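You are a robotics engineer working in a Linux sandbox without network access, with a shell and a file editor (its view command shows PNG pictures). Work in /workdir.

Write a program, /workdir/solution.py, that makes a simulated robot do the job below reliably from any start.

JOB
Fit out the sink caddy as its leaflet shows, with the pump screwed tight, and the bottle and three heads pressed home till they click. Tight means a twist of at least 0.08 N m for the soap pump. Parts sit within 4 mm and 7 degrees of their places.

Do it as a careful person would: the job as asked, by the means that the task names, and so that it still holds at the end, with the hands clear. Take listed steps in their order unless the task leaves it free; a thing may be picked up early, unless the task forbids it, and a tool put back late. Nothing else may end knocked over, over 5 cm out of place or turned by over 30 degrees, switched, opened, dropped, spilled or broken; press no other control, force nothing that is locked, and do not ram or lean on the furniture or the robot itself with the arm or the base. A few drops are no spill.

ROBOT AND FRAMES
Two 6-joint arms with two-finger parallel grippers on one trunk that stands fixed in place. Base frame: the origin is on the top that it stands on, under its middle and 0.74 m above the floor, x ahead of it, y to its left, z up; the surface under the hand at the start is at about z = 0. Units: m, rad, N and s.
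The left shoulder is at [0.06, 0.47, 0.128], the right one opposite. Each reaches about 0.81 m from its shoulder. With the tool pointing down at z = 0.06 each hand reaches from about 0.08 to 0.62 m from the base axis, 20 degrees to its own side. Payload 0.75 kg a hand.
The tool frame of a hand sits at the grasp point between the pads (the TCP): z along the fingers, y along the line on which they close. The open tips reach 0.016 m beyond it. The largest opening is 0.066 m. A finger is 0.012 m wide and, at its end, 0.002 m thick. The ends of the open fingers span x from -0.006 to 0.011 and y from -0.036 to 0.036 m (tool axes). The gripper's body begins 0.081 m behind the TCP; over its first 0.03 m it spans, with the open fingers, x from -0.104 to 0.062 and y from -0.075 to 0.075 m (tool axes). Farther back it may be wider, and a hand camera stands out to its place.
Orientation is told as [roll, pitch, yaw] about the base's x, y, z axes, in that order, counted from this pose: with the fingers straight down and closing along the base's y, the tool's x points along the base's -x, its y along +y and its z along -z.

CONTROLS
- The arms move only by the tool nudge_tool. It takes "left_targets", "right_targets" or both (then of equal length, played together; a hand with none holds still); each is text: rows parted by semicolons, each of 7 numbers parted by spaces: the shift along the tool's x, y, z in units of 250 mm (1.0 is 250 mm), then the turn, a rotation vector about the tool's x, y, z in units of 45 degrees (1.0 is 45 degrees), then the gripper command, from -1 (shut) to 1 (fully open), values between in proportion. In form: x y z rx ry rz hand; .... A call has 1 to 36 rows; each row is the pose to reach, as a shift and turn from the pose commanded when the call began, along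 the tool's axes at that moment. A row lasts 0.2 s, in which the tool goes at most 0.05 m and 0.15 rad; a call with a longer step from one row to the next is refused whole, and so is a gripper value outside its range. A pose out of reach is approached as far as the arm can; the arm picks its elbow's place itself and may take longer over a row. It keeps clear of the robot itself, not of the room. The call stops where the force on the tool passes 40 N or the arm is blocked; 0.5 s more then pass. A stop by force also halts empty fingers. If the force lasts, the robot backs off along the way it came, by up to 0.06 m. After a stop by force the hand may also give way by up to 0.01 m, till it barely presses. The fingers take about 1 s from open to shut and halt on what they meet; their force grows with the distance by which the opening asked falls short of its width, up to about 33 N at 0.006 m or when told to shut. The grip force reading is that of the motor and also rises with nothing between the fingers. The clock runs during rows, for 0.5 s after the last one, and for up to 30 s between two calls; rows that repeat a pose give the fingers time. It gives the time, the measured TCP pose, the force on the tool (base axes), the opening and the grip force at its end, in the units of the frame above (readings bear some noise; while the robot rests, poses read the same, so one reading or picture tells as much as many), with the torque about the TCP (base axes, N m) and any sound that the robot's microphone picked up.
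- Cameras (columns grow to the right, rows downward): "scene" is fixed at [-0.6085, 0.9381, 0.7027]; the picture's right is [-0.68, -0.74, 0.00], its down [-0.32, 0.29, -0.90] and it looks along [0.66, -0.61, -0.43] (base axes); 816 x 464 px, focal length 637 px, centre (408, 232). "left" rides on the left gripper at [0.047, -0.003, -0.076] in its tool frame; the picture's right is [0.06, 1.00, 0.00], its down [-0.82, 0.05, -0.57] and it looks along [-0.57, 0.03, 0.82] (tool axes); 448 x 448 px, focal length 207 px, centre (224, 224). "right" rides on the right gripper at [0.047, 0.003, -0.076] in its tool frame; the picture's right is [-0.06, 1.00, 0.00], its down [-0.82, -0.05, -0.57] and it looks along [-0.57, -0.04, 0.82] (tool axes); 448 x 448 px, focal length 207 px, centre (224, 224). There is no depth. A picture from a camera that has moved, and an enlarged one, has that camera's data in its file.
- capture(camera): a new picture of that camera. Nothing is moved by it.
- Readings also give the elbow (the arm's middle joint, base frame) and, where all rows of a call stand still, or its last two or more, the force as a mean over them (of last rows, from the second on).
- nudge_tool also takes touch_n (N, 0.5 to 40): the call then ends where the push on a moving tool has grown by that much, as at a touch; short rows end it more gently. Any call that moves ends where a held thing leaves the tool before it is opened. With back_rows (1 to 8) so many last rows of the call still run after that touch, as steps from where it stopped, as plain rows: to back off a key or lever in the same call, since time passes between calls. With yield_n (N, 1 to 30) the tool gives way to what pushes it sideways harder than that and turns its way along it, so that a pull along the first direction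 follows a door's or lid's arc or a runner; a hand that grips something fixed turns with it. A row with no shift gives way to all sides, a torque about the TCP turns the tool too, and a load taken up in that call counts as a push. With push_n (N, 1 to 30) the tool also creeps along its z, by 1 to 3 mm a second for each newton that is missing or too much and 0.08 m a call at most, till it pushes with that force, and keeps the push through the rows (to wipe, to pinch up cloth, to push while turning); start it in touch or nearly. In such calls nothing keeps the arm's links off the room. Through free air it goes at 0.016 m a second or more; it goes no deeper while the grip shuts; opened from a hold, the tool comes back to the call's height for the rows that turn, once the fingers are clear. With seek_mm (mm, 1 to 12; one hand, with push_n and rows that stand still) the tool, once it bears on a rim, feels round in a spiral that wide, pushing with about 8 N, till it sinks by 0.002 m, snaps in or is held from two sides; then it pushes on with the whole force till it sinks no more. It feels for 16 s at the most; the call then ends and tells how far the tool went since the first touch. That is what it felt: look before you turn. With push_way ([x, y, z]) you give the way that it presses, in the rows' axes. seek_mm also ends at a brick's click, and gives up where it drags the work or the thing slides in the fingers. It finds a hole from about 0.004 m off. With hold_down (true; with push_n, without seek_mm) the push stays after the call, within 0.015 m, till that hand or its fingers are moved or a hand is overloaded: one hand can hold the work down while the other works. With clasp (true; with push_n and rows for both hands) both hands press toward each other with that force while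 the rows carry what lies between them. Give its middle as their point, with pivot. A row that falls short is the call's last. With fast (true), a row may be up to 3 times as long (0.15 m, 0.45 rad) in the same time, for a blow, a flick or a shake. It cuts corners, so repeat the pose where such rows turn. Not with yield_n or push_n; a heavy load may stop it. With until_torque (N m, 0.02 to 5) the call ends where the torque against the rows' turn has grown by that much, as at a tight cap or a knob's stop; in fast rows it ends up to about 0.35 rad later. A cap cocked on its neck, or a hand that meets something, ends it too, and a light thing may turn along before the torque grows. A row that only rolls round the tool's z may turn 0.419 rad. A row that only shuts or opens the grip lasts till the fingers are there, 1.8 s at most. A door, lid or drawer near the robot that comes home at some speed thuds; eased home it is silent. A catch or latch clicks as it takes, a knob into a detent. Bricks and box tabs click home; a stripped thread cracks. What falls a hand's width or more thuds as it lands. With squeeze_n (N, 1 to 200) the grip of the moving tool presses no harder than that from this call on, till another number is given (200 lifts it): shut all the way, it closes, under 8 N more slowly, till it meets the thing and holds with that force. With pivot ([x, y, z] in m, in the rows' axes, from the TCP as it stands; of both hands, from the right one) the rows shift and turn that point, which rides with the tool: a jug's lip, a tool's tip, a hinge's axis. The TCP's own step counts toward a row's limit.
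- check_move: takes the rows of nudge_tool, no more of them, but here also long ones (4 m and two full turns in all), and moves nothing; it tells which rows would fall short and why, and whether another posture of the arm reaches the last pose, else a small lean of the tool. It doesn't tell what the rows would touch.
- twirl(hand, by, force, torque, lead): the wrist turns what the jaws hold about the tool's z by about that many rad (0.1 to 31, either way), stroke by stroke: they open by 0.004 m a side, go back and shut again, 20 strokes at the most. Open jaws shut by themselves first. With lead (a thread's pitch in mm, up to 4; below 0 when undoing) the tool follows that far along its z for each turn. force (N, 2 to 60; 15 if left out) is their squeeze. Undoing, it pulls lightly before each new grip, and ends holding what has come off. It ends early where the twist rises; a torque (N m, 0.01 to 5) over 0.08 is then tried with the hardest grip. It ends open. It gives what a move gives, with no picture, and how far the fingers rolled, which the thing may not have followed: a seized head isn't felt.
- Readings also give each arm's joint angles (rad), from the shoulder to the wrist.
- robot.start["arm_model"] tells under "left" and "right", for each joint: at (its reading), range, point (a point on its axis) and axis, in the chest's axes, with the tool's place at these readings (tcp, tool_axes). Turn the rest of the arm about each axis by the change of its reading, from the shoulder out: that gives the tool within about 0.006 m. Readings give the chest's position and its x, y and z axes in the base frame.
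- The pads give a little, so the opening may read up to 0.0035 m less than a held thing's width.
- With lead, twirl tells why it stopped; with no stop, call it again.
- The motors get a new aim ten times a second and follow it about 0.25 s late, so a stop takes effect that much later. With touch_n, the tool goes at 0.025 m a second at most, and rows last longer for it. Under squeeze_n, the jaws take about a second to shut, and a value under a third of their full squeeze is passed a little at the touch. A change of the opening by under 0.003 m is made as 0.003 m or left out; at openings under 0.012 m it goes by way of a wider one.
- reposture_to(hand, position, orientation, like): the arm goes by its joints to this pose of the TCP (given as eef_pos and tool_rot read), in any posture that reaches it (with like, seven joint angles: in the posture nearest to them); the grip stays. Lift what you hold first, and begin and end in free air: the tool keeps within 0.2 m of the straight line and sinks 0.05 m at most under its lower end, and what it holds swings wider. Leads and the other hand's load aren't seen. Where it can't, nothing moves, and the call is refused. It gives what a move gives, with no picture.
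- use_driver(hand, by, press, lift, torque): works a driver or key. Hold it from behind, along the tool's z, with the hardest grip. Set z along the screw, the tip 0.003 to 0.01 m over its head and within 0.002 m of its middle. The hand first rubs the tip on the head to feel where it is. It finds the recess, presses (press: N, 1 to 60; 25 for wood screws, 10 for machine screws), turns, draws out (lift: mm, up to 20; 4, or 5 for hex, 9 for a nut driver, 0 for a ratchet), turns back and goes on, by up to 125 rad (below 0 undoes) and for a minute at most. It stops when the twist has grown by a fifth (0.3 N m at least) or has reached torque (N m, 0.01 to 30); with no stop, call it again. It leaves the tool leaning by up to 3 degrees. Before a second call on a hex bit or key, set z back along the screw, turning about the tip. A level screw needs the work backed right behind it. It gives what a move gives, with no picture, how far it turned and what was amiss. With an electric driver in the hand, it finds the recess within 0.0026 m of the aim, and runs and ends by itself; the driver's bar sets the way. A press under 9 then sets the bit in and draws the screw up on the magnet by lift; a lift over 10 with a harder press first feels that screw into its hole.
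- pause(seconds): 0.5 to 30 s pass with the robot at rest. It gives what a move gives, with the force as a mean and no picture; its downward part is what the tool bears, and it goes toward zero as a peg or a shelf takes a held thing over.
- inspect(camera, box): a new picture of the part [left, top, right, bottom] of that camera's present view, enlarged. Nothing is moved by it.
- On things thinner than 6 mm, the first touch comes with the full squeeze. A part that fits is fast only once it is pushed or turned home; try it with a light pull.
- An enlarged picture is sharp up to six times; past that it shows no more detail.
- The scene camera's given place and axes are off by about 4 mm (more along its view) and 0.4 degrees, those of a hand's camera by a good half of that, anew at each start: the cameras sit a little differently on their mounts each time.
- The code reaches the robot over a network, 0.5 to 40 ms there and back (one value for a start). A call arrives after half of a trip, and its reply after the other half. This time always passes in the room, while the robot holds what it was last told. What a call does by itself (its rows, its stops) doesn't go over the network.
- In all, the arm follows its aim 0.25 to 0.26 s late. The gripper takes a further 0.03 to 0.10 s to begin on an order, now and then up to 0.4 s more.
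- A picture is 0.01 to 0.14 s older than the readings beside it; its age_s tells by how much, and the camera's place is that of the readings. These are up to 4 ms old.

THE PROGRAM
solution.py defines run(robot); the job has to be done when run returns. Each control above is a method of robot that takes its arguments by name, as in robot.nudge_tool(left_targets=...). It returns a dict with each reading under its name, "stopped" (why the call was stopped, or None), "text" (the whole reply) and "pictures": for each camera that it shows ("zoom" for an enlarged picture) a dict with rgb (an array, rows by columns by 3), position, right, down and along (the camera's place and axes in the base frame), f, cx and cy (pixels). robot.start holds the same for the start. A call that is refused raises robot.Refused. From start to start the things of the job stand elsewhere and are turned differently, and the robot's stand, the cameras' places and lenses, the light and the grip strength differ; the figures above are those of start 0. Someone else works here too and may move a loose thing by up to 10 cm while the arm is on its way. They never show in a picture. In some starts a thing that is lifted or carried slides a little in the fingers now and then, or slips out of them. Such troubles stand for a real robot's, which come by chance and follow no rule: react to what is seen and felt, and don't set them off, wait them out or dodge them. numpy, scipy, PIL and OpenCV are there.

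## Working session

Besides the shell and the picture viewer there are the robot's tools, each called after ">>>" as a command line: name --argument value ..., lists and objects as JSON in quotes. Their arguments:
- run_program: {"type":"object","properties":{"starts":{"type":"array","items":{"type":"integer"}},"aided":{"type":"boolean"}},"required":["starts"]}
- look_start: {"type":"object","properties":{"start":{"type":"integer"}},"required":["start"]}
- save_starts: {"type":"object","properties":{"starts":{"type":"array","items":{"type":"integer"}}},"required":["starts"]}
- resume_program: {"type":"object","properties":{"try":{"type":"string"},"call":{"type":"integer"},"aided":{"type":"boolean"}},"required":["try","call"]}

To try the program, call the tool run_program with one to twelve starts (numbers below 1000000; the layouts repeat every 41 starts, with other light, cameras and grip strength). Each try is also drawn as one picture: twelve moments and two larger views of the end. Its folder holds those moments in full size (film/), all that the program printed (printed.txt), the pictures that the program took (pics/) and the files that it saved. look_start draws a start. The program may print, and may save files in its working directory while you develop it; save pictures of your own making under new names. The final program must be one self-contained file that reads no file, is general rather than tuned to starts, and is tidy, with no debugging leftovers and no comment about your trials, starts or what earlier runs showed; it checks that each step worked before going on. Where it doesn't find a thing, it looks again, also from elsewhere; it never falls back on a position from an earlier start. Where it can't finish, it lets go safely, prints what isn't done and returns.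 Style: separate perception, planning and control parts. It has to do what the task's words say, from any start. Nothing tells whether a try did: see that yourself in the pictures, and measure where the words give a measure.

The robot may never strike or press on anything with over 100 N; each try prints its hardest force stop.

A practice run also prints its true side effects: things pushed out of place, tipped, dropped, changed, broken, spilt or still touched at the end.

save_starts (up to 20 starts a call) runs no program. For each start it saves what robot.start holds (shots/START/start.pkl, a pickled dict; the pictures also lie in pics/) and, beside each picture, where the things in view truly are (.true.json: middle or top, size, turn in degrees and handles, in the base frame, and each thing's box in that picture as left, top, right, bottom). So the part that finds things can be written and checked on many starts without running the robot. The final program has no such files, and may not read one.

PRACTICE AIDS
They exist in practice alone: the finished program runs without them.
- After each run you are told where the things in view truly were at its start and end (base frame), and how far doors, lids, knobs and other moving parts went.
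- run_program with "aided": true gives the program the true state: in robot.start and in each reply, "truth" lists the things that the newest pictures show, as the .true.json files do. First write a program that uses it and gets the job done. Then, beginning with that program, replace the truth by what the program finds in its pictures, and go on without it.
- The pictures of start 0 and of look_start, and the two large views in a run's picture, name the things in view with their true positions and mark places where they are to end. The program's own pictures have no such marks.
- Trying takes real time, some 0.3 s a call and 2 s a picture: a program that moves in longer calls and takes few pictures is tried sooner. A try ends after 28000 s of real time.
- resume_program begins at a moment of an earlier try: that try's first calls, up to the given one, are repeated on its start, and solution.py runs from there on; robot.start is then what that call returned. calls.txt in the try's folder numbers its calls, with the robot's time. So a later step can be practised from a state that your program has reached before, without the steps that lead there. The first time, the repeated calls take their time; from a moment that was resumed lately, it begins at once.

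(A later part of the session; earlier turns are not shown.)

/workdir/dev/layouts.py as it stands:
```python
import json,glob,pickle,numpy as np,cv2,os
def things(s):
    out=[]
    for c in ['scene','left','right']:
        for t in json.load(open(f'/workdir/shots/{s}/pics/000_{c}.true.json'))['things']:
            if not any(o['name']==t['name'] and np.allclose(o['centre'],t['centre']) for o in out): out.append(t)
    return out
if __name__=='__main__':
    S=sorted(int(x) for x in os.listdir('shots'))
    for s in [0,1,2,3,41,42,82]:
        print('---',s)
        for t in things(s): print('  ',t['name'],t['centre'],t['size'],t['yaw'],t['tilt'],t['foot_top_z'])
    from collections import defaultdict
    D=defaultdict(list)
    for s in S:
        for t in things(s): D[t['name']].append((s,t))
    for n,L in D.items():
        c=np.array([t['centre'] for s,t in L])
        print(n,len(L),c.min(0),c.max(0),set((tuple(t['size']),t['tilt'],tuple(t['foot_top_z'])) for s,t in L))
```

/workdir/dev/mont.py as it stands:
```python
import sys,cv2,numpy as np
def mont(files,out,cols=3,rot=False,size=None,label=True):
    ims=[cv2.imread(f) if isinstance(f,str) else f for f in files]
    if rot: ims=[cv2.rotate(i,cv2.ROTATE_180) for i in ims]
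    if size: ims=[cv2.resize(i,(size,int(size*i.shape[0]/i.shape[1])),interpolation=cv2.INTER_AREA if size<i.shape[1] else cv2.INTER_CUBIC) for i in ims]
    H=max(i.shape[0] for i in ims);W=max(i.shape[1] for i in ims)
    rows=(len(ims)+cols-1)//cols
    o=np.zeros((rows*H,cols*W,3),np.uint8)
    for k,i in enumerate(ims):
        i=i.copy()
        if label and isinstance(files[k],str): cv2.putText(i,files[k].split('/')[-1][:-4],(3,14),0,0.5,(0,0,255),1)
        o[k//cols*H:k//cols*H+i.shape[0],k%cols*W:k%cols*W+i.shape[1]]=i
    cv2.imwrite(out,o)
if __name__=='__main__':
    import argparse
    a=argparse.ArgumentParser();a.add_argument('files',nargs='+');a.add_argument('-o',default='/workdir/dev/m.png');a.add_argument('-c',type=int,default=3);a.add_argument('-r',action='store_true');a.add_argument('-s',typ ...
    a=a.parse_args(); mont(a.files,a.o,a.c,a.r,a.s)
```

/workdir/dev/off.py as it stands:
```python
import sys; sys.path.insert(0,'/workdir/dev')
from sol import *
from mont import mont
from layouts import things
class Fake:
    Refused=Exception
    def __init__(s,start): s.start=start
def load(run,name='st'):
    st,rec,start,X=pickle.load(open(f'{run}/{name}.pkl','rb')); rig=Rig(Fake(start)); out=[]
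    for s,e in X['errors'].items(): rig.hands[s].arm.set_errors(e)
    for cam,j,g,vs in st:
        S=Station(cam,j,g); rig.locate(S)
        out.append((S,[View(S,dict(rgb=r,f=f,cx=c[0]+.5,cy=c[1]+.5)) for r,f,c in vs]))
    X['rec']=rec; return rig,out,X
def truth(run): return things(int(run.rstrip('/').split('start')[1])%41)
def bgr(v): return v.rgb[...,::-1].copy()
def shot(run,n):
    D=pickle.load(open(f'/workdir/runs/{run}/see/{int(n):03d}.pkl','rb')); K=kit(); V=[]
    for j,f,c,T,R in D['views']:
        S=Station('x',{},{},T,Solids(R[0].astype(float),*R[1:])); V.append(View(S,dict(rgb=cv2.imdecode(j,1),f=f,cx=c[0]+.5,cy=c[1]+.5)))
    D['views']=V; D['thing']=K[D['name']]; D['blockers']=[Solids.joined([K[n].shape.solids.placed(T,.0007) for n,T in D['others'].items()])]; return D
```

>>> run_program --starts '[314,247,253,281,269,260,262,263,277,286,270,282]' --aided true

```text
start 314: the program ran to its end; ended at 1920 s after 1419 calls; force stops 0; side effects: none; picture: runs/081_start314/film.png
truly, at the start (base frame, m): sink caddy middle [0.259, -0.225, 0.021], turned 0.0 degrees; caddy divider middle [0.398, 0.214, 0.032], turned -114.0 degrees; caddy divider middle [0.38, 0.173, 0.032], turned -114.0 degrees; washing-up pad middle [0.355, 0.335, 0.013], turned 28.0 degrees; washing-up pad middle [0.251, 0.347, 0.013], turned -19.0 degrees; washing-up pad middle [0.538, 0.185, 0.013], turned 70.0 degrees; dish brush handle middle [0.329, -0.314, 0.054], turned -79.0 degrees; cup brush handle middle [0.533, -0.375, 0.064], turned -67.0 degrees; dish soap bottle middle [0.173, 0.062, 0.027], turned 107.0 degrees; soap pump middle [0.4, 0.088, 0.017], turned 59.0 degrees; pump head middle [0.462, -0.153, 0.011], turned 97.0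 degrees; dish brush head middle [0.261, -0.016, 0.022], turned 163.0 degrees; cup brush head middle [0.37, -0.558, 0.02], turned -78.0 degrees; packing block middle [0.38, 0.173, 0.034], turned -114.0 degrees
truly, at the end (base frame, m): sink caddy middle [0.259, -0.224, 0.021], turned -1.0 degrees; caddy divider middle [0.254, -0.223, 0.038], turned 179.0 degrees; caddy divider middle [0.22, -0.224, 0.038], turned 179.0 degrees; washing-up pad middle [0.202, -0.223, 0.053], turned 178.0 degrees; washing-up pad middle [0.236, -0.224, 0.053], turned 179.0 degrees; washing-up pad middle [0.27, -0.224, 0.053], turned -1.0 degrees; dish brush handle middle [0.321, -0.225, 0.064], turned -6.0 degrees; cup brush handle middle [0.377, -0.225, 0.074], turned 75.0 degrees; dish soap bottle middle [0.146, -0.223, 0.058], turned 89.0 degrees; soap pump middle [0.146, -0.223, 0.083], turned -27.0 degrees; pump head middle [0.16, -0.223, 0.133], turned -1.0 degrees; dish brush head middle [0.321, -0.225, 0.127], turned -3.0 degrees; cup brush head middle [0.377, -0.226, 0.156], turned -51.0 degrees; packing block middle [0.379, 0.175, 0.034], turned -113.0 degrees
Trying again: the fingers met something on their way in.
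Trying again: stopped in row 20 (right hand): the held thing left the tool; the commanded pose is now the measured one.
Trying again: the yellow pad is not where it was expected.
All parts are fitted.
snap pop snap snap snap snap

start 247: the program ran to its end; ended at 1623 s after 1121 calls; force stops 0; side effects: none; picture: runs/081_start247/film.png
truly, at the start (base frame, m): sink caddy middle [0.327, -0.105, 0.021], turned -89.0 degrees; caddy divider middle [0.471, 0.219, 0.032], turned -95.0 degrees; caddy divider middle [0.468, 0.174, 0.032], turned -95.0 degrees; washing-up pad middle [0.428, 0.373, 0.013], turned -164.0 degrees; washing-up pad middle [0.446, -0.073, 0.013], turned 173.0 degrees; washing-up pad middle [0.192, -0.111, 0.013], turned 19.0 degrees; dish brush handle middle [0.402, -0.373, 0.054], turned -76.0 degrees; cup brush handle middle [0.325, -0.367, 0.064], turned -99.0 degrees; dish soap bottle middle [0.186, 0.15, 0.027], turned -161.0 degrees; soap pump middle [0.159, 0.03, 0.017], turned -18.0 degrees; pump head middle [0.27, -0.304, 0.011], turned -127.0 degrees; dish brush head middle [0.556, -0.462, 0.022], turned 88.0 degrees; cup brush head middle [0.391, -0.429, 0.02], turned -6.0 degrees; packing block middle [0.468, 0.174, 0.034], turned -95.0 degrees; caddy leaflet middle [0.619, -0.136, 0.133], turned -89.0 degrees
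truly, at the end (base frame, m): sink caddy middle [0.327, -0.105, 0.021], turned -89.0 degrees; caddy divider middle [0.326, -0.1, 0.038], turned -89.0 degrees; caddy divider middle [0.326, -0.065, 0.038], turned -89.0 degrees; washing-up pad middle [0.326, -0.05, 0.053], turned 91.0 degrees; washing-up pad middle [0.326, -0.085, 0.053], turned 91.0 degrees; washing-up pad middle [0.326, -0.119, 0.053], turned 90.0 degrees; dish brush handle middle [0.328, -0.166, 0.064], turned -32.0 degrees; cup brush handle middle [0.328, -0.222, 0.074], turned -23.0 degrees; dish soap bottle middle [0.325, 0.009, 0.058], turned 90.0 degrees; soap pump middle [0.325, 0.009, 0.083], turned 40.0 degrees; pump head middle [0.325, -0.005, 0.133], turned -88.0 degrees; dish brush head middle [0.328, -0.166, 0.127], turned -44.0 degrees; cup brush head middle [0.328, -0.222, 0.155], turned -63.0 degrees
Trying again: the blue pad does not sit right yet.
Trying again: the yellow pad does not sit right yet.
Trying again: the red pad is not where it was expected.
All parts are fitted.
snap pop snap snap snap snap

start 253: the program ran to its end; ended at 1971 s after 1469 calls; force stops 0; side effects: none; picture: runs/081_start253/film.png
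truly, at the start (base frame, m): sink caddy middle [0.352, -0.1, 0.021], turned -89.0 degrees; caddy divider middle [0.312, 0.218, 0.032], turned -89.0 degrees; caddy divider middle [0.313, 0.173, 0.032], turned -89.0 degrees; washing-up pad middle [0.044, 0.221, 0.013], turned -163.0 degrees; washing-up pad middle [0.466, -0.069, 0.013], turned -170.0 degrees; washing-up pad middle [0.185, 0.307, 0.013], turned 113.0 degrees; dish brush handle middle [0.269, -0.321, 0.054], turned -103.0 degrees; cup brush handle middle [0.34, -0.333, 0.064], turned -123.0 degrees; dish soap bottle middle [0.187, 0.123, 0.027], turned -51.0 degrees; soap pump middle [0.134, -0.07, 0.017], turned -75.0 degrees; pump head middle [0.225, -0.063, 0.011], turned -43.0 degrees; dish brush head middle [0.237, -0.185, 0.022], turned 161.0 degrees; cup brush head middle [0.434, -0.373, 0.02], turned 139.0 degrees; packing block middle [0.313, 0.173, 0.034], turned -89.0 degrees
truly, at the end (base frame, m): sink caddy middle [0.352, -0.1, 0.021], turned -89.0 degrees; caddy divider middle [0.351, -0.095, 0.038], turned 91.0 degrees; caddy divider middle [0.351, -0.06, 0.038], turned -89.0 degrees; washing-up pad middle [0.35, -0.043, 0.053], turned 94.0 degrees; washing-up pad middle [0.353, -0.077, 0.053], turned 91.0 degrees; washing-up pad middle [0.352, -0.111, 0.053], turned -88.0 degrees; dish brush handle middle [0.354, -0.161, 0.064], turned -99.0 degrees; cup brush handle middle [0.355, -0.218, 0.074], turned 164.0 degrees; dish soap bottle middle [0.349, 0.013, 0.058], turned -179.0 degrees; soap pump middle [0.349, 0.013, 0.083], turned -8.0 degrees; pump head middle [0.349, 0.0, 0.133], turned -89.0 degrees; dish brush head middle [0.354, -0.161, 0.127], turned -62.0 degrees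; cup brush head middle [0.355, -0.218, 0.155], turned -43.0 degrees; packing block middle [0.312, 0.175, 0.034], turned -90.0 degrees
Trying again: the pump is not where it was expected.
Trying again: the pump is not where it was expected.
Trying again: the cup handle does not sit right yet.
Trying again: the cup head is not where it was expected.
Trying again: the cup head is not where it was expected.
Trying again: the yellow pad does not sit right yet.
Trying again: the red pad does not sit right yet.
Giving up: the caddy was not found again.
All parts are fitted.
snap pop snap snap pop snap snap snap

start 281: the program ran to its end; ended at 1700 s after 1143 calls; force stops 0; side effects: none; picture: runs/081_start281/film.png
truly, at the start (base frame, m): sink caddy middle [0.389, -0.149, 0.021], turned 76.0 degrees; caddy divider middle [0.436, 0.158, 0.032], turned -113.0 degrees; caddy divider middle [0.419, 0.116, 0.032], turned -113.0 degrees; washing-up pad middle [0.255, 0.274, 0.013], turned -173.0 degrees; washing-up pad middle [0.228, -0.186, 0.013], turned -11.0 degrees; washing-up pad middle [0.554, 0.206, 0.013], turned -41.0 degrees; dish brush handle middle [0.377, -0.344, 0.054], turned -57.0 degrees; cup brush handle middle [0.325, -0.354, 0.064], turned -84.0 degrees; dish soap bottle middle [0.149, 0.112, 0.027], turned -71.0 degrees; soap pump middle [0.409, 0.32, 0.017], turned -100.0 degrees; pump head middle [0.117, -0.082, 0.011], turned -40.0 degrees; cup brush head middle [0.328, -0.473, 0.02], turned 166.0 degrees; packing block middle [0.419, 0.116, 0.034], turned -113.0 degrees; caddy leaflet middle [0.615, -0.123, 0.133], turned -93.0 degrees
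truly, at the end (base frame, m): sink caddy middle [0.389, -0.149, 0.021], turned 76.0 degrees; caddy divider middle [0.387, -0.153, 0.038], turned 76.0 degrees; caddy divider middle [0.379, -0.187, 0.038], turned 76.0 degrees; washing-up pad middle [0.376, -0.203, 0.053], turned -102.0 degrees; washing-up pad middle [0.383, -0.17, 0.053], turned -103.0 degrees; washing-up pad middle [0.392, -0.138, 0.053], turned 77.0 degrees; dish brush handle middle [0.404, -0.089, 0.064], turned -143.0 degrees; cup brush handle middle [0.418, -0.034, 0.074], turned -56.0 degrees; dish soap bottle middle [0.361, -0.258, 0.058], turned -14.0 degrees; soap pump middle [0.361, -0.258, 0.083], turned -102.0 degrees; pump head middle [0.365, -0.245, 0.133], turned 76.0 degrees; dish brush head middle [0.404, -0.089, 0.127], turned -114.0 degrees; cup brush head middle [0.418, -0.034, 0.155], turned -121.0 degrees
Trying again: the pump is not where it was expected.
All parts are fitted.
snap pop snap snap snap snap

start 269: the program ran to its end; ended at 1523 s after 1093 calls; force stops 0; side effects: none; picture: runs/081_start269/film.png
truly, at the start (base frame, m): sink caddy middle [0.419, -0.032, 0.021], turned 97.0 degrees; caddy divider middle [0.341, 0.382, 0.032], turned -55.0 degrees; caddy divider middle [0.367, 0.345, 0.032], turned -55.0 degrees; washing-up pad middle [0.212, 0.182, 0.013], turned -41.0 degrees; washing-up pad middle [0.14, -0.003, 0.013], turned -10.0 degrees; washing-up pad middle [0.254, -0.046, 0.013], turned -66.0 degrees; dish brush handle middle [0.292, -0.249, 0.054], turned -102.0 degrees; cup brush handle middle [0.342, -0.276, 0.064], turned -121.0 degrees; dish soap bottle middle [0.201, 0.355, 0.027], turned -44.0 degrees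; soap pump middle [0.552, 0.366, 0.017], turned 68.0 degrees; pump head middle [0.442, -0.346, 0.011], turned 23.0 degrees; dish brush head middle [0.521, -0.288, 0.022], turned -170.0 degrees; cup brush head middle [0.404, -0.276, 0.02], turned -96.0 degrees; packing block middle [0.367, 0.345, 0.034], turned -55.0 degrees; caddy leaflet middle [0.615, 0.005, 0.133], turned -93.0 degrees
truly, at the end (base frame, m): sink caddy middle [0.417, -0.033, 0.021], turned 97.0 degrees; caddy divider middle [0.417, -0.038, 0.038], turned 97.0 degrees; caddy divider middle [0.42, -0.072, 0.038], turned -83.0 degrees; washing-up pad middle [0.422, -0.088, 0.053], turned -83.0 degrees; washing-up pad middle [0.418, -0.053, 0.053], turned -84.0 degrees; washing-up pad middle [0.415, -0.021, 0.053], turned -81.0 degrees; dish brush handle middle [0.409, 0.03, 0.064], turned -85.0 degrees; cup brush handle middle [0.403, 0.086, 0.074], turned -94.0 degrees; dish soap bottle middle [0.43, -0.145, 0.058], turned -175.0 degrees; soap pump middle [0.43, -0.145, 0.083], turned 130.0 degrees; pump head middle [0.428, -0.131, 0.133], turned 97.0 degrees; dish brush head middle [0.409, 0.03, 0.127], turned -98.0 degrees; cup brush head middle [0.402, 0.086, 0.155], turned -97.0 degrees; packing block middle [0.365, 0.346, 0.034], turned -56.0 degrees
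All parts are fitted.
snap pop snap pop snap snap snap snap

start 260: the program ran to its end; ended at 1605 s after 1135 calls; force stops 0; side effects: none; picture: runs/081_start260/film.png
truly, at the start (base frame, m): sink caddy middle [0.404, 0.05, 0.021], turned -77.0 degrees; caddy divider middle [0.442, 0.361, 0.032], turned -92.0 degrees; caddy divider middle [0.44, 0.316, 0.032], turned -92.0 degrees; washing-up pad middle [0.436, 0.458, 0.013], turned 85.0 degrees; washing-up pad middle [0.278, 0.318, 0.013], turned 46.0 degrees; washing-up pad middle [0.116, 0.162, 0.013], turned 79.0 degrees; dish brush handle middle [0.433, -0.162, 0.054], turned -109.0 degrees; cup brush handle middle [0.474, -0.238, 0.064], turned -52.0 degrees; dish soap bottle middle [0.165, 0.036, 0.027], turned 112.0 degrees; soap pump middle [0.287, 0.083, 0.017], turned -97.0 degrees; pump head middle [0.314, -0.311, 0.011], turned 81.0 degrees; dish brush head middle [0.349, -0.177, 0.022], turned 115.0 degrees; cup brush head middle [0.41, -0.354, 0.02], turned 56.0 degrees; packing block middle [0.44, 0.316, 0.034], turned -92.0 degrees; caddy leaflet middle [0.601, 0.009, 0.133], turned -92.0 degrees
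truly, at the end (base frame, m): sink caddy middle [0.404, 0.05, 0.021], turned -77.0 degrees; caddy divider middle [0.403, 0.055, 0.038], turned -77.0 degrees; caddy divider middle [0.395, 0.089, 0.038], turned -77.0 degrees; washing-up pad middle [0.39, 0.104, 0.053], turned -78.0 degrees; washing-up pad middle [0.398, 0.071, 0.053], turned 102.0 degrees; washing-up pad middle [0.407, 0.037, 0.053], turned 102.0 degrees; dish brush handle middle [0.419, -0.01, 0.064], turned -104.0 degrees; cup brush handle middle [0.431, -0.064, 0.074], turned -36.0 degrees; dish soap bottle middle [0.378, 0.161, 0.058], turned -168.0 degrees; soap pump middle [0.378, 0.161, 0.083], turned 151.0 degrees; pump head middle [0.381, 0.147, 0.133], turned -77.0 degrees; dish brush head middle [0.418, -0.01, 0.127], turned 135.0 degrees; cup brush head middle [0.431, -0.064, 0.156], turned -121.0 degrees; packing block middle [0.44, 0.316, 0.034], turned -92.0 degrees
Trying again: the red pad is not where it was expected.
All parts are fitted.
snap pop snap snap snap snap

start 262: the program ran to its end; ended at 1527 s after 1055 calls; force stops 0; side effects: none; picture: runs/081_start262/film.png
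truly, at the start (base frame, m): sink caddy middle [0.273, -0.062, 0.021], turned 89.0 degrees; caddy divider middle [0.379, 0.316, 0.032], turned -113.0 degrees; caddy divider middle [0.361, 0.275, 0.032], turned -113.0 degrees; washing-up pad middle [0.11, 0.104, 0.013], turned -132.0 degrees; washing-up pad middle [0.163, 0.313, 0.013], turned 92.0 degrees; washing-up pad middle [0.171, 0.165, 0.013], turned -13.0 degrees; dish brush handle middle [0.314, -0.257, 0.054], turned -74.0 degrees; cup brush handle middle [0.252, -0.319, 0.064], turned -96.0 degrees; dish soap bottle middle [-0.007, 0.157, 0.027], turned 115.0 degrees; soap pump middle [0.397, 0.003, 0.017], turned 119.0 degrees; pump head middle [0.109, 0.019, 0.011], turned 145.0 degrees; dish brush head middle [0.264, -0.453, 0.022], turned -70.0 degrees; cup brush head middle [0.157, -0.085, 0.02], turned -125.0 degrees; caddy leaflet middle [0.559, -0.041, 0.133], turned -89.0 degrees; packing block middle [0.361, 0.275, 0.034], turned -113.0 degrees
truly, at the end (base frame, m): sink caddy middle [0.272, -0.061, 0.021], turned 89.0 degrees; caddy divider middle [0.272, -0.066, 0.038], turned -91.0 degrees; caddy divider middle [0.271, -0.1, 0.038], turned 89.0 degrees; washing-up pad middle [0.271, -0.118, 0.053], turned 88.0 degrees; washing-up pad middle [0.272, -0.081, 0.053], turned 89.0 degrees; washing-up pad middle [0.273, -0.049, 0.053], turned 85.0 degrees; dish brush handle middle [0.274, 0.001, 0.064], turned -36.0 degrees; cup brush handle middle [0.275, 0.056, 0.074], turned 84.0 degrees; dish soap bottle middle [0.27, -0.174, 0.058], turned 89.0 degrees; soap pump middle [0.27, -0.174, 0.083], turned -45.0 degrees; pump head middle [0.27, -0.16, 0.133], turned 89.0 degrees; dish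 brush head middle [0.274, 0.001, 0.127], turned -156.0 degrees; cup brush head middle [0.274, 0.056, 0.155], turned 47.0 degrees; packing block middle [0.361, 0.275, 0.034], turned -113.0 degrees
All parts are fitted.
snap snap, pop snap snap snap

start 263: the program ran to its end; ended at 1754 s after 1252 calls; force stops 0; side effects: none; picture: runs/081_start263/film.png
truly, at the start (base frame, m): sink caddy middle [0.296, 0.065, 0.021], turned 98.0 degrees; caddy divider middle [0.31, 0.445, 0.032], turned -90.0 degrees; caddy divider middle [0.31, 0.4, 0.032], turned -90.0 degrees; washing-up pad middle [0.118, 0.258, 0.013], turned -53.0 degrees; washing-up pad middle [0.32, 0.538, 0.013], turned -125.0 degrees; washing-up pad middle [0.148, 0.09, 0.013], turned -11.0 degrees; dish brush handle middle [0.331, -0.126, 0.054], turned -70.0 degrees; cup brush handle middle [0.178, -0.263, 0.064], turned -113.0 degrees; dish soap bottle middle [0.184, -0.142, 0.027], turned 169.0 degrees; soap pump middle [0.317, 0.289, 0.017], turned 154.0 degrees; pump head middle [0.133, -0.052, 0.011], turned -15.0 degrees; dish brush head middle [0.065, -0.213, 0.022], turned 88.0 degrees; cup brush head middle [0.365, -0.221, 0.02], turned 70.0 degrees; caddy leaflet middle [0.5, 0.171, 0.133], turned -88.0 degrees; packing block middle [0.31, 0.4, 0.034], turned -90.0 degrees
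truly, at the end (base frame, m): sink caddy middle [0.295, 0.065, 0.021], turned 98.0 degrees; caddy divider middle [0.296, 0.06, 0.038], turned -82.0 degrees; caddy divider middle [0.301, 0.025, 0.038], turned 98.0 degrees; washing-up pad middle [0.303, 0.008, 0.053], turned 96.0 degrees; washing-up pad middle [0.299, 0.043, 0.053], turned 99.0 degrees; washing-up pad middle [0.293, 0.079, 0.053], turned 95.0 degrees; dish brush handle middle [0.286, 0.127, 0.064], turned -30.0 degrees; cup brush handle middle [0.278, 0.182, 0.074], turned 59.0 degrees; dish soap bottle middle [0.312, -0.047, 0.058], turned -173.0 degrees; soap pump middle [0.312, -0.047, 0.083], turned 142.0 degrees; pump head middle [0.31, -0.033, 0.134], turned 97.0 degrees; dish brush head middle [0.286, 0.127, 0.127], turned -81.0 degrees; cup brush head middle [0.278, 0.182, 0.155], turned -173.0 degrees; packing block middle [0.31, 0.4, 0.034], turned -90.0 degrees; caddy leaflet middle [0.5, 0.171, 0.133], turned -88.0 degrees
Trying again: the pump head is not where it was expected.
Trying again: stopped in row 7 (right hand): the held thing left the tool; the commanded pose is now the measured one.
All parts are fitted.
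snap pop snap snap snap snap

start 277: the program ran to its end; ended at 1375 s after 1126 calls; force stops 0; side effects: none; picture: runs/081_start277/film.png
truly, at the start (base frame, m): sink caddy middle [0.325, -0.107, 0.021], turned -95.0 degrees; caddy divider middle [0.382, 0.242, 0.032], turned -90.0 degrees; caddy divider middle [0.382, 0.197, 0.032], turned -90.0 degrees; washing-up pad middle [0.072, 0.152, 0.013], turned -74.0 degrees; washing-up pad middle [0.295, 0.335, 0.013], turned -88.0 degrees; washing-up pad middle [0.197, 0.23, 0.013], turned -145.0 degrees; dish brush handle middle [0.426, -0.329, 0.054], turned -62.0 degrees; cup brush handle middle [0.361, -0.39, 0.064], turned -61.0 degrees; dish soap bottle middle [0.176, 0.046, 0.027], turned 77.0 degrees; soap pump middle [0.3, 0.109, 0.017], turned -35.0 degrees; pump head middle [0.222, -0.217, 0.011], turned 14.0 degrees; dish brush head middle [0.188, -0.069, 0.022], turned 76.0 degrees; cup brush head middle [0.53, -0.393, 0.02], turned -9.0 degrees; packing block middle [0.382, 0.197, 0.034], turned -90.0 degrees; caddy leaflet middle [0.561, -0.084, 0.133], turned -89.0 degrees
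truly, at the end (base frame, m): sink caddy middle [0.325, -0.107, 0.021], turned -95.0 degrees; caddy divider middle [0.382, 0.242, 0.032], turned -90.0 degrees; caddy divider middle [0.382, 0.197, 0.032], turned -90.0 degrees; washing-up pad middle [0.072, 0.152, 0.013], turned -74.0 degrees; washing-up pad middle [0.295, 0.335, 0.013], turned -88.0 degrees; washing-up pad middle [0.197, 0.23, 0.013], turned -145.0 degrees; dish brush handle middle [0.426, -0.329, 0.054], turned -62.0 degrees; cup brush handle middle [0.361, -0.39, 0.064], turned -61.0 degrees; dish soap bottle middle [0.176, 0.046, 0.027], turned 77.0 degrees; soap pump middle [0.3, 0.109, 0.017], turned -35.0 degrees; pump head middle [0.222, -0.217, 0.011], turned 14.0 degrees; dish brush head middle [0.188, -0.069, 0.022], turned 76.0 degrees; cup brush head middle [0.53, -0.393, 0.02], turned -9.0 degrees; packing block middle [0.382, 0.197, 0.034], turned -90.0 degrees
Trying again: the first divider was not found.
Trying again: the first divider was not found.
Trying again: the first divider was not found.
Trying again: the first divider was not found.
Trying again: the first divider was not found.
Trying again: the first divider was not found.
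Trying again: the first divider was not found.
Trying again: the first divider was not found.
Giving up: the first divider could not be fitted.
Not done: first divider, second divider, bottle, pump, pump head, dish handle, cup handle, dish head, cup head, blue pad, yellow pad, red pad.

start 286: the program ran to its end; ended at 1549 s after 1098 calls; force stops 0; side effects: none; picture: runs/081_start286/film.png
truly, at the start (base frame, m): sink caddy middle [0.303, -0.062, 0.021], turned 90.0 degrees; caddy divider middle [0.5, 0.339, 0.032], turned -76.0 degrees; caddy divider middle [0.511, 0.295, 0.032], turned -76.0 degrees; washing-up pad middle [0.355, 0.219, 0.013], turned -144.0 degrees; washing-up pad middle [0.269, 0.405, 0.013], turned -131.0 degrees; washing-up pad middle [0.493, 0.459, 0.013], turned -14.0 degrees; dish brush handle middle [0.423, -0.182, 0.054], turned -127.0 degrees; cup brush handle middle [0.338, -0.319, 0.064], turned -106.0 degrees; dish soap bottle middle [0.158, 0.0, 0.027], turned -1.0 degrees; soap pump middle [0.145, 0.2, 0.017], turned -41.0 degrees; pump head middle [0.198, -0.164, 0.011], turned 43.0 degrees; dish brush head middle [0.279, -0.407, 0.022], turned 89.0 degrees; cup brush head middle [0.117, -0.279, 0.02], turned -24.0 degrees; caddy leaflet middle [0.556, -0.131, 0.133], turned -89.0 degrees; packing block middle [0.511, 0.295, 0.034], turned -76.0 degrees
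truly, at the end (base frame, m): sink caddy middle [0.304, -0.062, 0.021], turned 89.0 degrees; caddy divider middle [0.305, -0.067, 0.038], turned -91.0 degrees; caddy divider middle [0.304, -0.102, 0.038], turned -91.0 degrees; washing-up pad middle [0.304, -0.119, 0.053], turned 88.0 degrees; washing-up pad middle [0.304, -0.082, 0.053], turned -91.0 degrees; washing-up pad middle [0.304, -0.049, 0.053], turned 89.0 degrees; dish brush handle middle [0.305, -0.001, 0.064], turned 1.0 degrees; cup brush handle middle [0.305, 0.056, 0.074], turned -64.0 degrees; dish soap bottle middle [0.303, -0.175, 0.058], turned 180.0 degrees; soap pump middle [0.303, -0.175, 0.083], turned 145.0 degrees; pump head middle [0.307, -0.162, 0.133], turned 73.0 degrees; dish brush head middle [0.305, -0.001, 0.127], turned 48.0 degrees; cup brush head middle [0.305, 0.056, 0.155], turned -93.0 degrees; packing block middle [0.511, 0.295, 0.034], turned -76.0 degrees
Trying again: stopped in row 15 (right hand): the held thing left the tool; the commanded pose is now the measured one.
All parts are fitted.
snap pop snap snap snap snap

start 270: the program ran to its end; ended at 1502 s after 1049 calls; force stops 0; side effects: none; picture: runs/081_start270/film.png
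truly, at the start (base frame, m): sink caddy middle [0.418, -0.086, 0.021], turned 98.0 degrees; caddy divider middle [0.42, 0.238, 0.032], turned -86.0 degrees; caddy divider middle [0.423, 0.193, 0.032], turned -86.0 degrees; washing-up pad middle [0.279, 0.074, 0.013], turned 105.0 degrees; washing-up pad middle [0.184, 0.173, 0.013], turned 35.0 degrees; washing-up pad middle [0.383, 0.355, 0.013], turned -21.0 degrees; cup brush handle middle [0.489, -0.435, 0.064], turned -60.0 degrees; dish soap bottle middle [0.125, -0.219, 0.027], turned -47.0 degrees; soap pump middle [0.523, 0.316, 0.017], turned -45.0 degrees; pump head middle [0.272, -0.07, 0.011], turned 22.0 degrees; dish brush head middle [0.246, -0.434, 0.022], turned -73.0 degrees; cup brush head middle [0.278, -0.233, 0.02], turned -42.0 degrees; packing block middle [0.423, 0.193, 0.034], turned -86.0 degrees; caddy leaflet middle [0.609, -0.074, 0.133], turned -91.0 degrees
truly, at the end (base frame, m): sink caddy middle [0.418, -0.086, 0.021], turned 97.0 degrees; caddy divider middle [0.419, -0.091, 0.038], turned 97.0 degrees; caddy divider middle [0.423, -0.126, 0.038], turned 97.0 degrees; washing-up pad middle [0.424, -0.144, 0.053], turned 97.0 degrees; washing-up pad middle [0.422, -0.109, 0.053], turned 98.0 degrees; washing-up pad middle [0.416, -0.072, 0.053], turned 100.0 degrees; dish brush handle middle [0.41, -0.024, 0.064], turned -21.0 degrees; cup brush handle middle [0.403, 0.031, 0.074], turned 8.0 degrees; dish soap bottle middle [0.433, -0.199, 0.058], turned -82.0 degrees; soap pump middle [0.433, -0.199, 0.083], turned 82.0 degrees; pump head middle [0.431, -0.185, 0.133], turned 98.0 degrees; dish brush head middle [0.41, -0.024, 0.127], turned 128.0 degrees; cup brush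 head middle [0.403, 0.031, 0.155], turned -138.0 degrees; packing block middle [0.423, 0.192, 0.034], turned -86.0 degrees
All parts are fitted.
snap pop snap pop snap snap snap snap

start 282: the program ran to its end; ended at 1565 s after 1087 calls; force stops 0; side effects: none; picture: runs/081_start282/film.png
truly, at the start (base frame, m): sink caddy middle [0.305, -0.132, 0.021], turned 92.0 degrees; caddy divider middle [0.37, 0.156, 0.032], turned -91.0 degrees; caddy divider middle [0.369, 0.111, 0.032], turned -91.0 degrees; washing-up pad middle [0.178, 0.054, 0.013], turned 163.0 degrees; washing-up pad middle [0.439, -0.05, 0.013], turned -122.0 degrees; washing-up pad middle [0.128, -0.071, 0.013], turned 72.0 degrees; dish brush handle middle [0.408, -0.363, 0.054], turned -79.0 degrees; cup brush handle middle [0.405, -0.413, 0.064], turned -108.0 degrees; dish soap bottle middle [0.416, -0.18, 0.027], turned -95.0 degrees; soap pump middle [0.314, 0.344, 0.017], turned -168.0 degrees; pump head middle [0.17, -0.187, 0.011], turned 9.0 degrees; dish brush head middle [0.234, -0.374, 0.022], turned -61.0 degrees; cup brush head middle [0.13, -0.277, 0.02], turned -50.0 degrees; packing block middle [0.369, 0.111, 0.034], turned -91.0 degrees; caddy leaflet middle [0.603, -0.087, 0.133], turned -91.0 degrees
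truly, at the end (base frame, m): sink caddy middle [0.304, -0.132, 0.021], turned 92.0 degrees; caddy divider middle [0.304, -0.136, 0.038], turned 92.0 degrees; caddy divider middle [0.305, -0.171, 0.038], turned 92.0 degrees; washing-up pad middle [0.306, -0.19, 0.053], turned 91.0 degrees; washing-up pad middle [0.306, -0.152, 0.053], turned -88.0 degrees; washing-up pad middle [0.304, -0.117, 0.053], turned -88.0 degrees; dish brush handle middle [0.303, -0.07, 0.064], turned -38.0 degrees; cup brush handle middle [0.301, -0.014, 0.074], turned -11.0 degrees; dish soap bottle middle [0.309, -0.245, 0.058], turned -88.0 degrees; soap pump middle [0.309, -0.245, 0.083], turned 102.0 degrees; pump head middle [0.308, -0.232, 0.133], turned 92.0 degrees; dish brush head middle [0.303, -0.07, 0.127], turned -19.0 degrees; cup brush head middle [0.3, -0.014, 0.155], turned -132.0 degrees
All parts are fitted.
snap pop snap snap snap snap
```

```bash
cd /workdir; python3 dev/ev.py 81 | grep -v Trying | cut -c1-250; head -75 runs/081_start277/log.txt | cut -c1-150
```

```text
== 081_start247 END 1121 1622.6 cpu 108
   worst 2.1 mm 1 deg; []
== 081_start253 END 1469 1971.5 cpu 148
   worst 2.0 mm 3 deg; []
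== 081_start260 END 1135 1604.5 cpu 108
   worst 1.9 mm 1 deg; []
== 081_start262 END 1055 1526.8 cpu 100
   All parts are fitted. | snap snap, pop snap snap snap
   worst 2.0 mm 4 deg; []
== 081_start263 END 1252 1754.0 cpu 119
   worst 1.4 mm 3 deg; []
== 081_start269 END 1093 1523.5 cpu 101
   All parts are fitted. | snap pop snap pop snap snap snap snap
   worst 2.5 mm 2 deg; []
== 081_start270 END 1049 1502.2 cpu 99
   All parts are fitted. | snap pop snap pop snap snap snap snap
   worst 1.8 mm 3 deg; []
== 081_start277 END 1126 1375.2 cpu 210
   worst 388.9 mm 109 deg; [('caddy divider', array([-313.1,   26.4,   -6. ]), 5.0, 0), ('caddy divider', array([-303.3,   30.3,   -6. ]), 5.0, 0), ('washing-up pad', array([-380.7,  -68.4,  -40. ]), 7.0, 90), ('washing-up pad', array([-302.6, -156.9
== 081_start281 END 1143 1699.9 cpu 106
   worst 1.6 mm 2 deg; []
== 081_start282 END 1087 1565.2 cpu 104
   All parts are fitted. | snap pop snap snap snap snap
   worst 2.3 mm 1 deg; []
== 081_start286 END 1098 1548.9 cpu 113
   worst 4.8 mm 16 deg; [('pump head', array([-0.4, -4.7, -0.3]), -16.0, 0)]
== 081_start314 END 1419 1919.8 cpu 121
   worst 2.0 mm 1 deg; []
calibration [13, 14] [0.8 0.7 1.1 0.7 1.1 4.5 4.  1.9 0.8 6.4 1.  2.3 1.4 2.4 0.9 2.2 1.3 1.5 2.2 2.3 4.1 2.7 1.7 1.2 3.8 1.8 1.5]
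   confirm caddy 0.97 6.12 0.49
      candidate leaflet [[555.59 -86.77 132.51]] -89 0.7 0.87 0.91
      candidate leaflet [[555.66 -86.84 132.51]] 91 0.54 0.59 0.55
   seek leaflet [555.59 -86.77 132.51]
   seek block None
   confirm first divider 0.38 0.35 0.0
   seek first divider None
   seek second divider None
   seek bottle None
      candidate blue pad [[ 68.2  152.69  12.4 ]] -25 0.6 0.68 2.1
      candidate blue pad [[ 66.54 143.42  27.6 ]] 90 0.72 0.64 2.34
      candidate blue pad [[ 80.68 143.67  42.5 ]] 89 0.57 0.49 1.97
   seek blue pad [ 66.54 143.42  27.6 ]
      candidate yellow pad [[292.26 329.92  27.6 ]] 91 0.36 0.69 0.35
   seek yellow pad None
   seek red pad None
      candidate cup head [[ 521.96 -396.15   20.  ]] -7 0.98 0.82 2.19
      candidate cup head [[ 522.23 -396.18   20.  ]] -9 0.91 0.4 1.85
      candidate cup head [[ 507.56 -393.84   20.  ]] 168 0.5 0.41 1.2
   seek cup head [ 521.96 -396.15   20.  ]
      candidate cup handle [[ 352.78 -391.91   63.5 ]] 2 0.93 0.95 1.95
   seek cup handle [ 352.78 -391.91   63.5 ]
   seek dish head None
   seek pump None
      candidate dish handle [[ 418.54 -331.04   53.5 ]] -7 0.73 0.87 3.5
   seek dish handle [ 418.54 -331.04   53.5 ]
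   seek pump head None
   confirm caddy 0.96 16.24 0.35
   confirm leaflet 0.81 10.38 0.6
   confirm blue pad 0.45 2.39 0.53
   confirm cup head 0.77 2.43 0.84
   confirm cup handle 0.93 2.17 0.92
   confirm dish handle 0.87 2.63 0.49
   seek block None
   confirm first divider 0.2 1.27 -0.28
   seek first divider None
   seek second divider None
   seek bottle None
      candidate yellow pad [[292.86 329.69  27.61]] 90 0.36 0.54 0.33
   seek yellow pad None
   seek red pad None
      candidate dish head [[182.07 -69.45  21.65]] -14 0.67 0.74 2.88
   seek dish head [182.07 -69.45  21.65]
   seek pump None
      candidate pump head [[ 214.98 -217.42   10.35]] 13 0.27 0.91 3.26
   seek pump head [ 214.98 -217.42   10.35]
CHECKPOINT first divider 184 t 246.6 cpu 42
TROUBLE 184 the first divider was not found 
   confirm caddy 0.96 8.35 0.36
   confirm leaflet 0.91 2.52 0.73
   confirm blue pad 0.45 0.98 0.62
   confirm cup head 0.76 0.43 0.93
   confirm cup handle 0.9 0.58 0.95
   confirm dish head 0.78 1.48 0.65
   confirm dish handle 0.88 1.22 0.8
   confirm pump head 0.97 0.64 0.26
   seek block None
   confirm first divider 0.27 0.42 -0.06
   seek first divider None
   seek second divider None
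   seek bottle None
   seek yellow pad None
   seek red pad None
   seek pump None
   confirm caddy 0.96 17.38 0.35
   confirm leaflet 0.79 4.77 0.63
   confirm blue pad 0.36 2.15 0.5
   confirm cup head 0.76 1.94 0.86
   confirm cup handle 0.91 2.01 0.91
   confirm dish head 0.79 2.95 0.68
   confirm dish handle 0.87 2.61 0.52
   confirm pump head 0.94 1.78 0.19
   seek block None
   confirm first divider 0.2 1.24 -0.11
```

```bash
cd /workdir; f=runs/081_start286/log.txt; a=$(grep -n "CHECKPOINT pump head" $f | head -1 | cut -d: -f1); b=$(grep -n "CHECKPOINT dish handle" $f | head -1 | cut -d: -f1); sed -n "${a},${b}p" $f | grep -v "confirm\|candidate" | cut -c1-150; grep "review" $f
```

```text
CHECKPOINT pump head 388 t 575.5 cpu 51
   route pump head seat 0.71
   pick right lean 0 up 0.0 cost 0.7 [ 185.79 -176.94   19.99]
  [54] pump head sup 0.99 seen 184 moved [-0.2  0.4 -0. ] mm [ 0.  -0.  -0.1] deg
   call 391 check_move None {'every row is in reach': ''}
  [55] pump head sup 0.99 seen 210 moved [ 0.4  0.  -0. ] mm [ 0.  -0.   0.1] deg
   eased in [0.59 0.71 0.87] [-0.5  2.2 -0.5]
   grasp gap 0.0248
  [56] pump head in the hand sup 0.88 seen 192 moved [ 0.6  0.5 -0.9] mm [ 1.   0.2 -0.6] deg
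CHECKPOINT picked 402 t 595.2 cpu 56
   route pump head seat 0.01
   seat right lean 1 up 0.0 cost 0.01 [ 300.55 -179.28  141.59]
  [57] pump head in the hand sup 0.62 seen 188 moved [-0.   0.6 -0.6] mm [-3.3 -0.1  1.1] deg
  [58] caddy sup 0.96 seen 1793 moved [-0.   0.1 -0. ] mm [-0. -0.  0.] deg
  [59] caddy sup 0.96 seen 2280 moved [-0.   0.1 -0.1] mm [-0. -0. -0.] deg
  [60] pump sup 0.96 seen 595 moved [0.2 0.4 0.6] mm [ 1.1 -0.1  0.3] deg
  [61] pump head sup 0.61 seen 572 moved [-0.1  0.  -0.1] mm [ 0.5 -0.   0.2] deg
   at 4.0 [-0.56 -0.64 16.55] [ 0.5 -0.1 -0.9]
   at 0.0 [-1.87 -0.25 12.92] [-1.   1.   1.4]
   at -3.0 [0.08 0.49 8.74] [ 1.  -0.8  3. ]
   bear 2.0 [-0.21  0.23  7.82] [0.4 1.3 2.1] 0.0245
   bear 2.0 [-0.01  0.27  7.12] [0.6 0.9 3.1] 0.0245
   bear 3.5 [0.03 0.45 6.48] [0.4 1.  6.8] 0.0245
   bear 10.0 [-0.13  0.36  6.38] [1.85 2.93 8.66] 0.0245
   bear 14.0 [-0.22  0.24  5.82] [ 1.83  2.46 11.55] 0.0245
   bear 18.0 [-0.27  0.25  5.2 ] [ 2.13  3.72 16.17] 0.0245
   bear 22.0 [-0.19  0.24  3.99] [ 2.07  2.98 19.74] 0.0245
   bear 26.0 [-0.09  0.11  3.5 ] [ 0.97  2.86 23.48] 0.0245
   call 426 nudge_tool None {'heard': 'snap'}
   bear 30.0 [-0.17 -0.   -0.2 ] [ 2.35  3.13 23.02] 0.0245
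   bear 0.5 [ 0.09 -0.04  0.05] [0.47 1.83 6.1 ] 0.0245
  [62] snap down
  [63] caddy sup 0.97 seen 2162 moved [0.1 0.4 0. ] mm [ 0. -0.  0.] deg
  [64] caddy sup 0.97 seen 2676 moved [ 0.  -0.1  0.3] mm [-0.  -0.1 -0. ] deg
  [65] pump sup 0.95 seen 403 moved [0.1 0.2 0.6] mm [ 0.7 -0.5  0.2] deg
  [66] pump head sup 0.64 seen 612 moved [-1.  -0.1  0.2] mm [-0.2  0.   3.3] deg
   misfit [-0.65  0.72  4.1 ]
CHECKPOINT released 436 t 639.7 cpu 63
CHECKPOINT dish handle 436 t 639.7 cpu 63
   review first divider 0.89 [1.91 0.36 0.81]
   review second divider 0.79 [ 0.63  0.27 -0.06]
   review bottle 0.96 [-0.78  3.33 -0.56]
   review pump 0.8 [ 0.5  -2.04 -0.21]
   review pump head 0.62 [ 0.28 -0.46  0.28]
   review dish handle 0.91 [ 0.27 -0.68 -1.63]
   review cup handle 0.95 [-0.11 -1.4  -0.94]
   review dish head 0.78 [-0.33 -0.53 -0.  ]
   review cup head 0.75 [ 0.26  0.4  -0.08]
   review blue pad 0.89 [-0.17  4.61 -1.43]
   review yellow pad 0.89 [-1.44 -0.3  -0.38]
   review red pad 0.82 [ 4.16 -0.3   0.26]
```

```bash
cd /workdir; rm -f dev/m.png; python3 dev/see.py 81_286 56 57 61 66; cat dev/see.py | head -30
```

```text
from off import *
# usage: see.py RUN 12 13c ... [-f first pose] ; writes dev/m.png
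a=sys.argv[1:]; run=glob.glob('/workdir/runs/%03d_start*%s'%(int(a[0].split('_')[0]),a[0].split('_')[1] if '_' in a[0] else ''))
run=[r for r in run if '_' not in a[0] or r.endswith('start'+a[0].split('_')[1])][0].split('/')[-1]; ims=[]; first='-f' in a
for x in a[1:]:
    if x[0]=='-': continue
    n=int(x.rstrip('abcd')); k='abcd'.index(x[-1]) if x[-1] in 'abcd' else 0
    if os.path.exists(f'/workdir/runs/{run}/see/{n:03d}.jpg'): ims.append(cv2.imread(f'/workdir/runs/{run}/see/{n:03d}.jpg')); continue
    D=shot(run,n); im=overlay(D['views'][k],[(D['thing'].shape.scaled(D['scale']) if np.abs(D.get('scale',np.ones(3))-1).max()>.01 else D['thing'].shape,D['first' if first else 'pose'])],2,D['blockers']); cv2.putText(im,x,(5,30),0,1,(0,0,255),2); ims.append(im)
mont(ims,'/workdir/dev/m.png',min(len(ims),3 if len(ims)>4 else 2),size=450 if len(ims)>4 else 560)
```

View /workdir/dev/m.png

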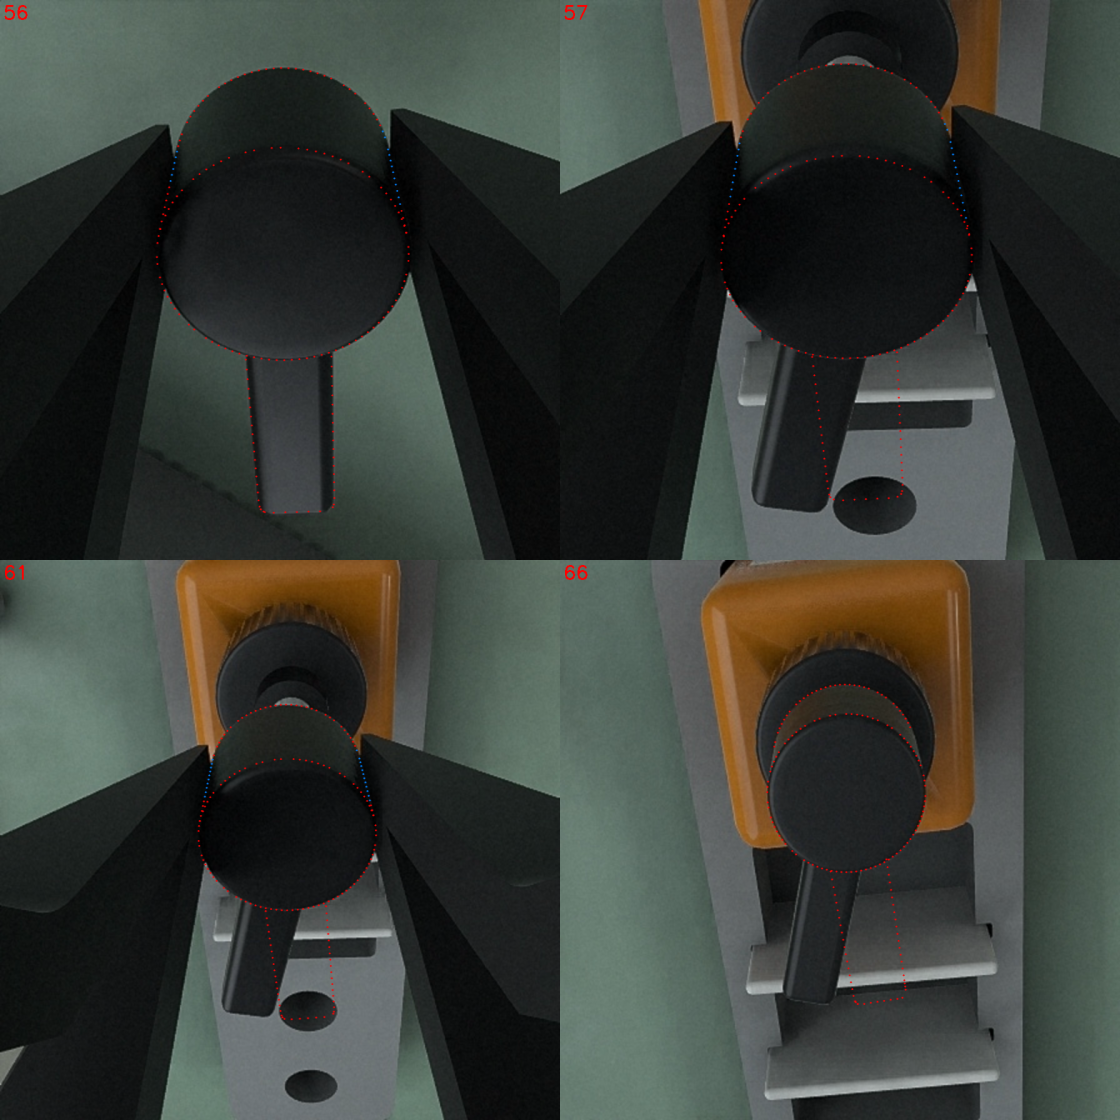

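```bash
cd /workdir; rm -f dev/m.png; cat dev/off.py | head -50; cat dev/t80.py; ls runs/081_start277/pics | head -8; python3 dev/mont.py $(ls runs/081_start277/pics/*.png | sed -n '1,40p' | awk 'NR%3==1' | head -12) -c 4 -s 330
```

```text
import sys; sys.path.insert(0,'/workdir/dev')
from sol import *
from mont import mont
from layouts import things
class Fake:
    Refused=Exception
    def __init__(s,start): s.start=start
def load(run,name='st'):
    st,rec,start,X=pickle.load(open(f'{run}/{name}.pkl','rb')); rig=Rig(Fake(start)); out=[]
    for s,e in X['errors'].items(): rig.hands[s].arm.set_errors(e)
    for cam,j,g,vs in st:
        S=Station(cam,j,g); rig.locate(S)
        out.append((S,[View(S,dict(rgb=r,f=f,cx=c[0]+.5,cy=c[1]+.5)) for r,f,c in vs]))
    X['rec']=rec; return rig,out,X
def truth(run): return things(int(run.rstrip('/').split('start')[1])%41)
def bgr(v): return v.rgb[...,::-1].copy()
def shot(run,n):
    D=pickle.load(open(f'/workdir/runs/{run}/see/{int(n):03d}.pkl','rb')); K=kit(); V=[]
    for j,f,c,T,R in D['views']:
        S=Station('x',{},{},T,Solids(R[0].astype(float),*R[1:])); V.append(View(S,dict(rgb=cv2.imdecode(j,1),f=f,cx=c[0]+.5,cy=c[1]+.5)))
    D['views']=V; D['thing']=K[D['name']]; D['blockers']=[Solids.joined([K[n].shape.solids.placed(T,.0007) for n,T in D['others'].items()])]; return D
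from off import *
import sol,sys,time
from multiprocessing import Pool
def one(run):
    try:
        rig,groups,X=load(run,'st1')
    except Exception as e: return run+' '+repr(e)
    W=World(); W.caddy.pose=X['caddy']; log=[]
    sol.LOG=lambda *a: log.append(' '.join(map(str,a)))
    try: W.take_stock([g for s,g in groups],[],False)
    except Trouble as e: return run+' '+str(e)
    P=true_poses(truth(run)); out=[]
    for n,t in W.things.items():
        if t.pose is None: out.append(n+' missing'); continue
        c=apply(t.pose,t.shape.centre)
        cands=[k for k in P if (k.split()[-1]==n.split()[-1] if n.endswith(('pad','divider')) else k==n)]
        if not cands: continue
        k=min(cands,key=lambda k:length(apply(P[k],t.shape.centre)-c)); d=length(apply(P[k],t.shape.centre)-c)
        a=angle_between(t.pose[:3,2],P[k][:3,2])/DEG
        if t.kind.reversible: a=min(a,180-a)
        if t.kind.turns==1: a=length(vector_of((inverse(P[k])@t.pose)[:3,:3]))/DEG
        if n.endswith('pad'): a=0
        if d>0.012 or a>12: out.append('%s off %.0f mm %.0f deg'%(n,d*1e3,a))
    return run+' '+'; '.join(out)+('\n'+'\n'.join(log) if len(sys.argv)==2 else '')
if __name__=='__main__':
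    cv2.setNumThreads(1)
    with Pool(2) as p:
        for r in p.imap(one,sys.argv[1:]): print(r,flush=True)
000_left.json
000_left.png
000_right.json
000_right.png
000_scene.json
000_scene.png
009_left.json
009_left.png
```

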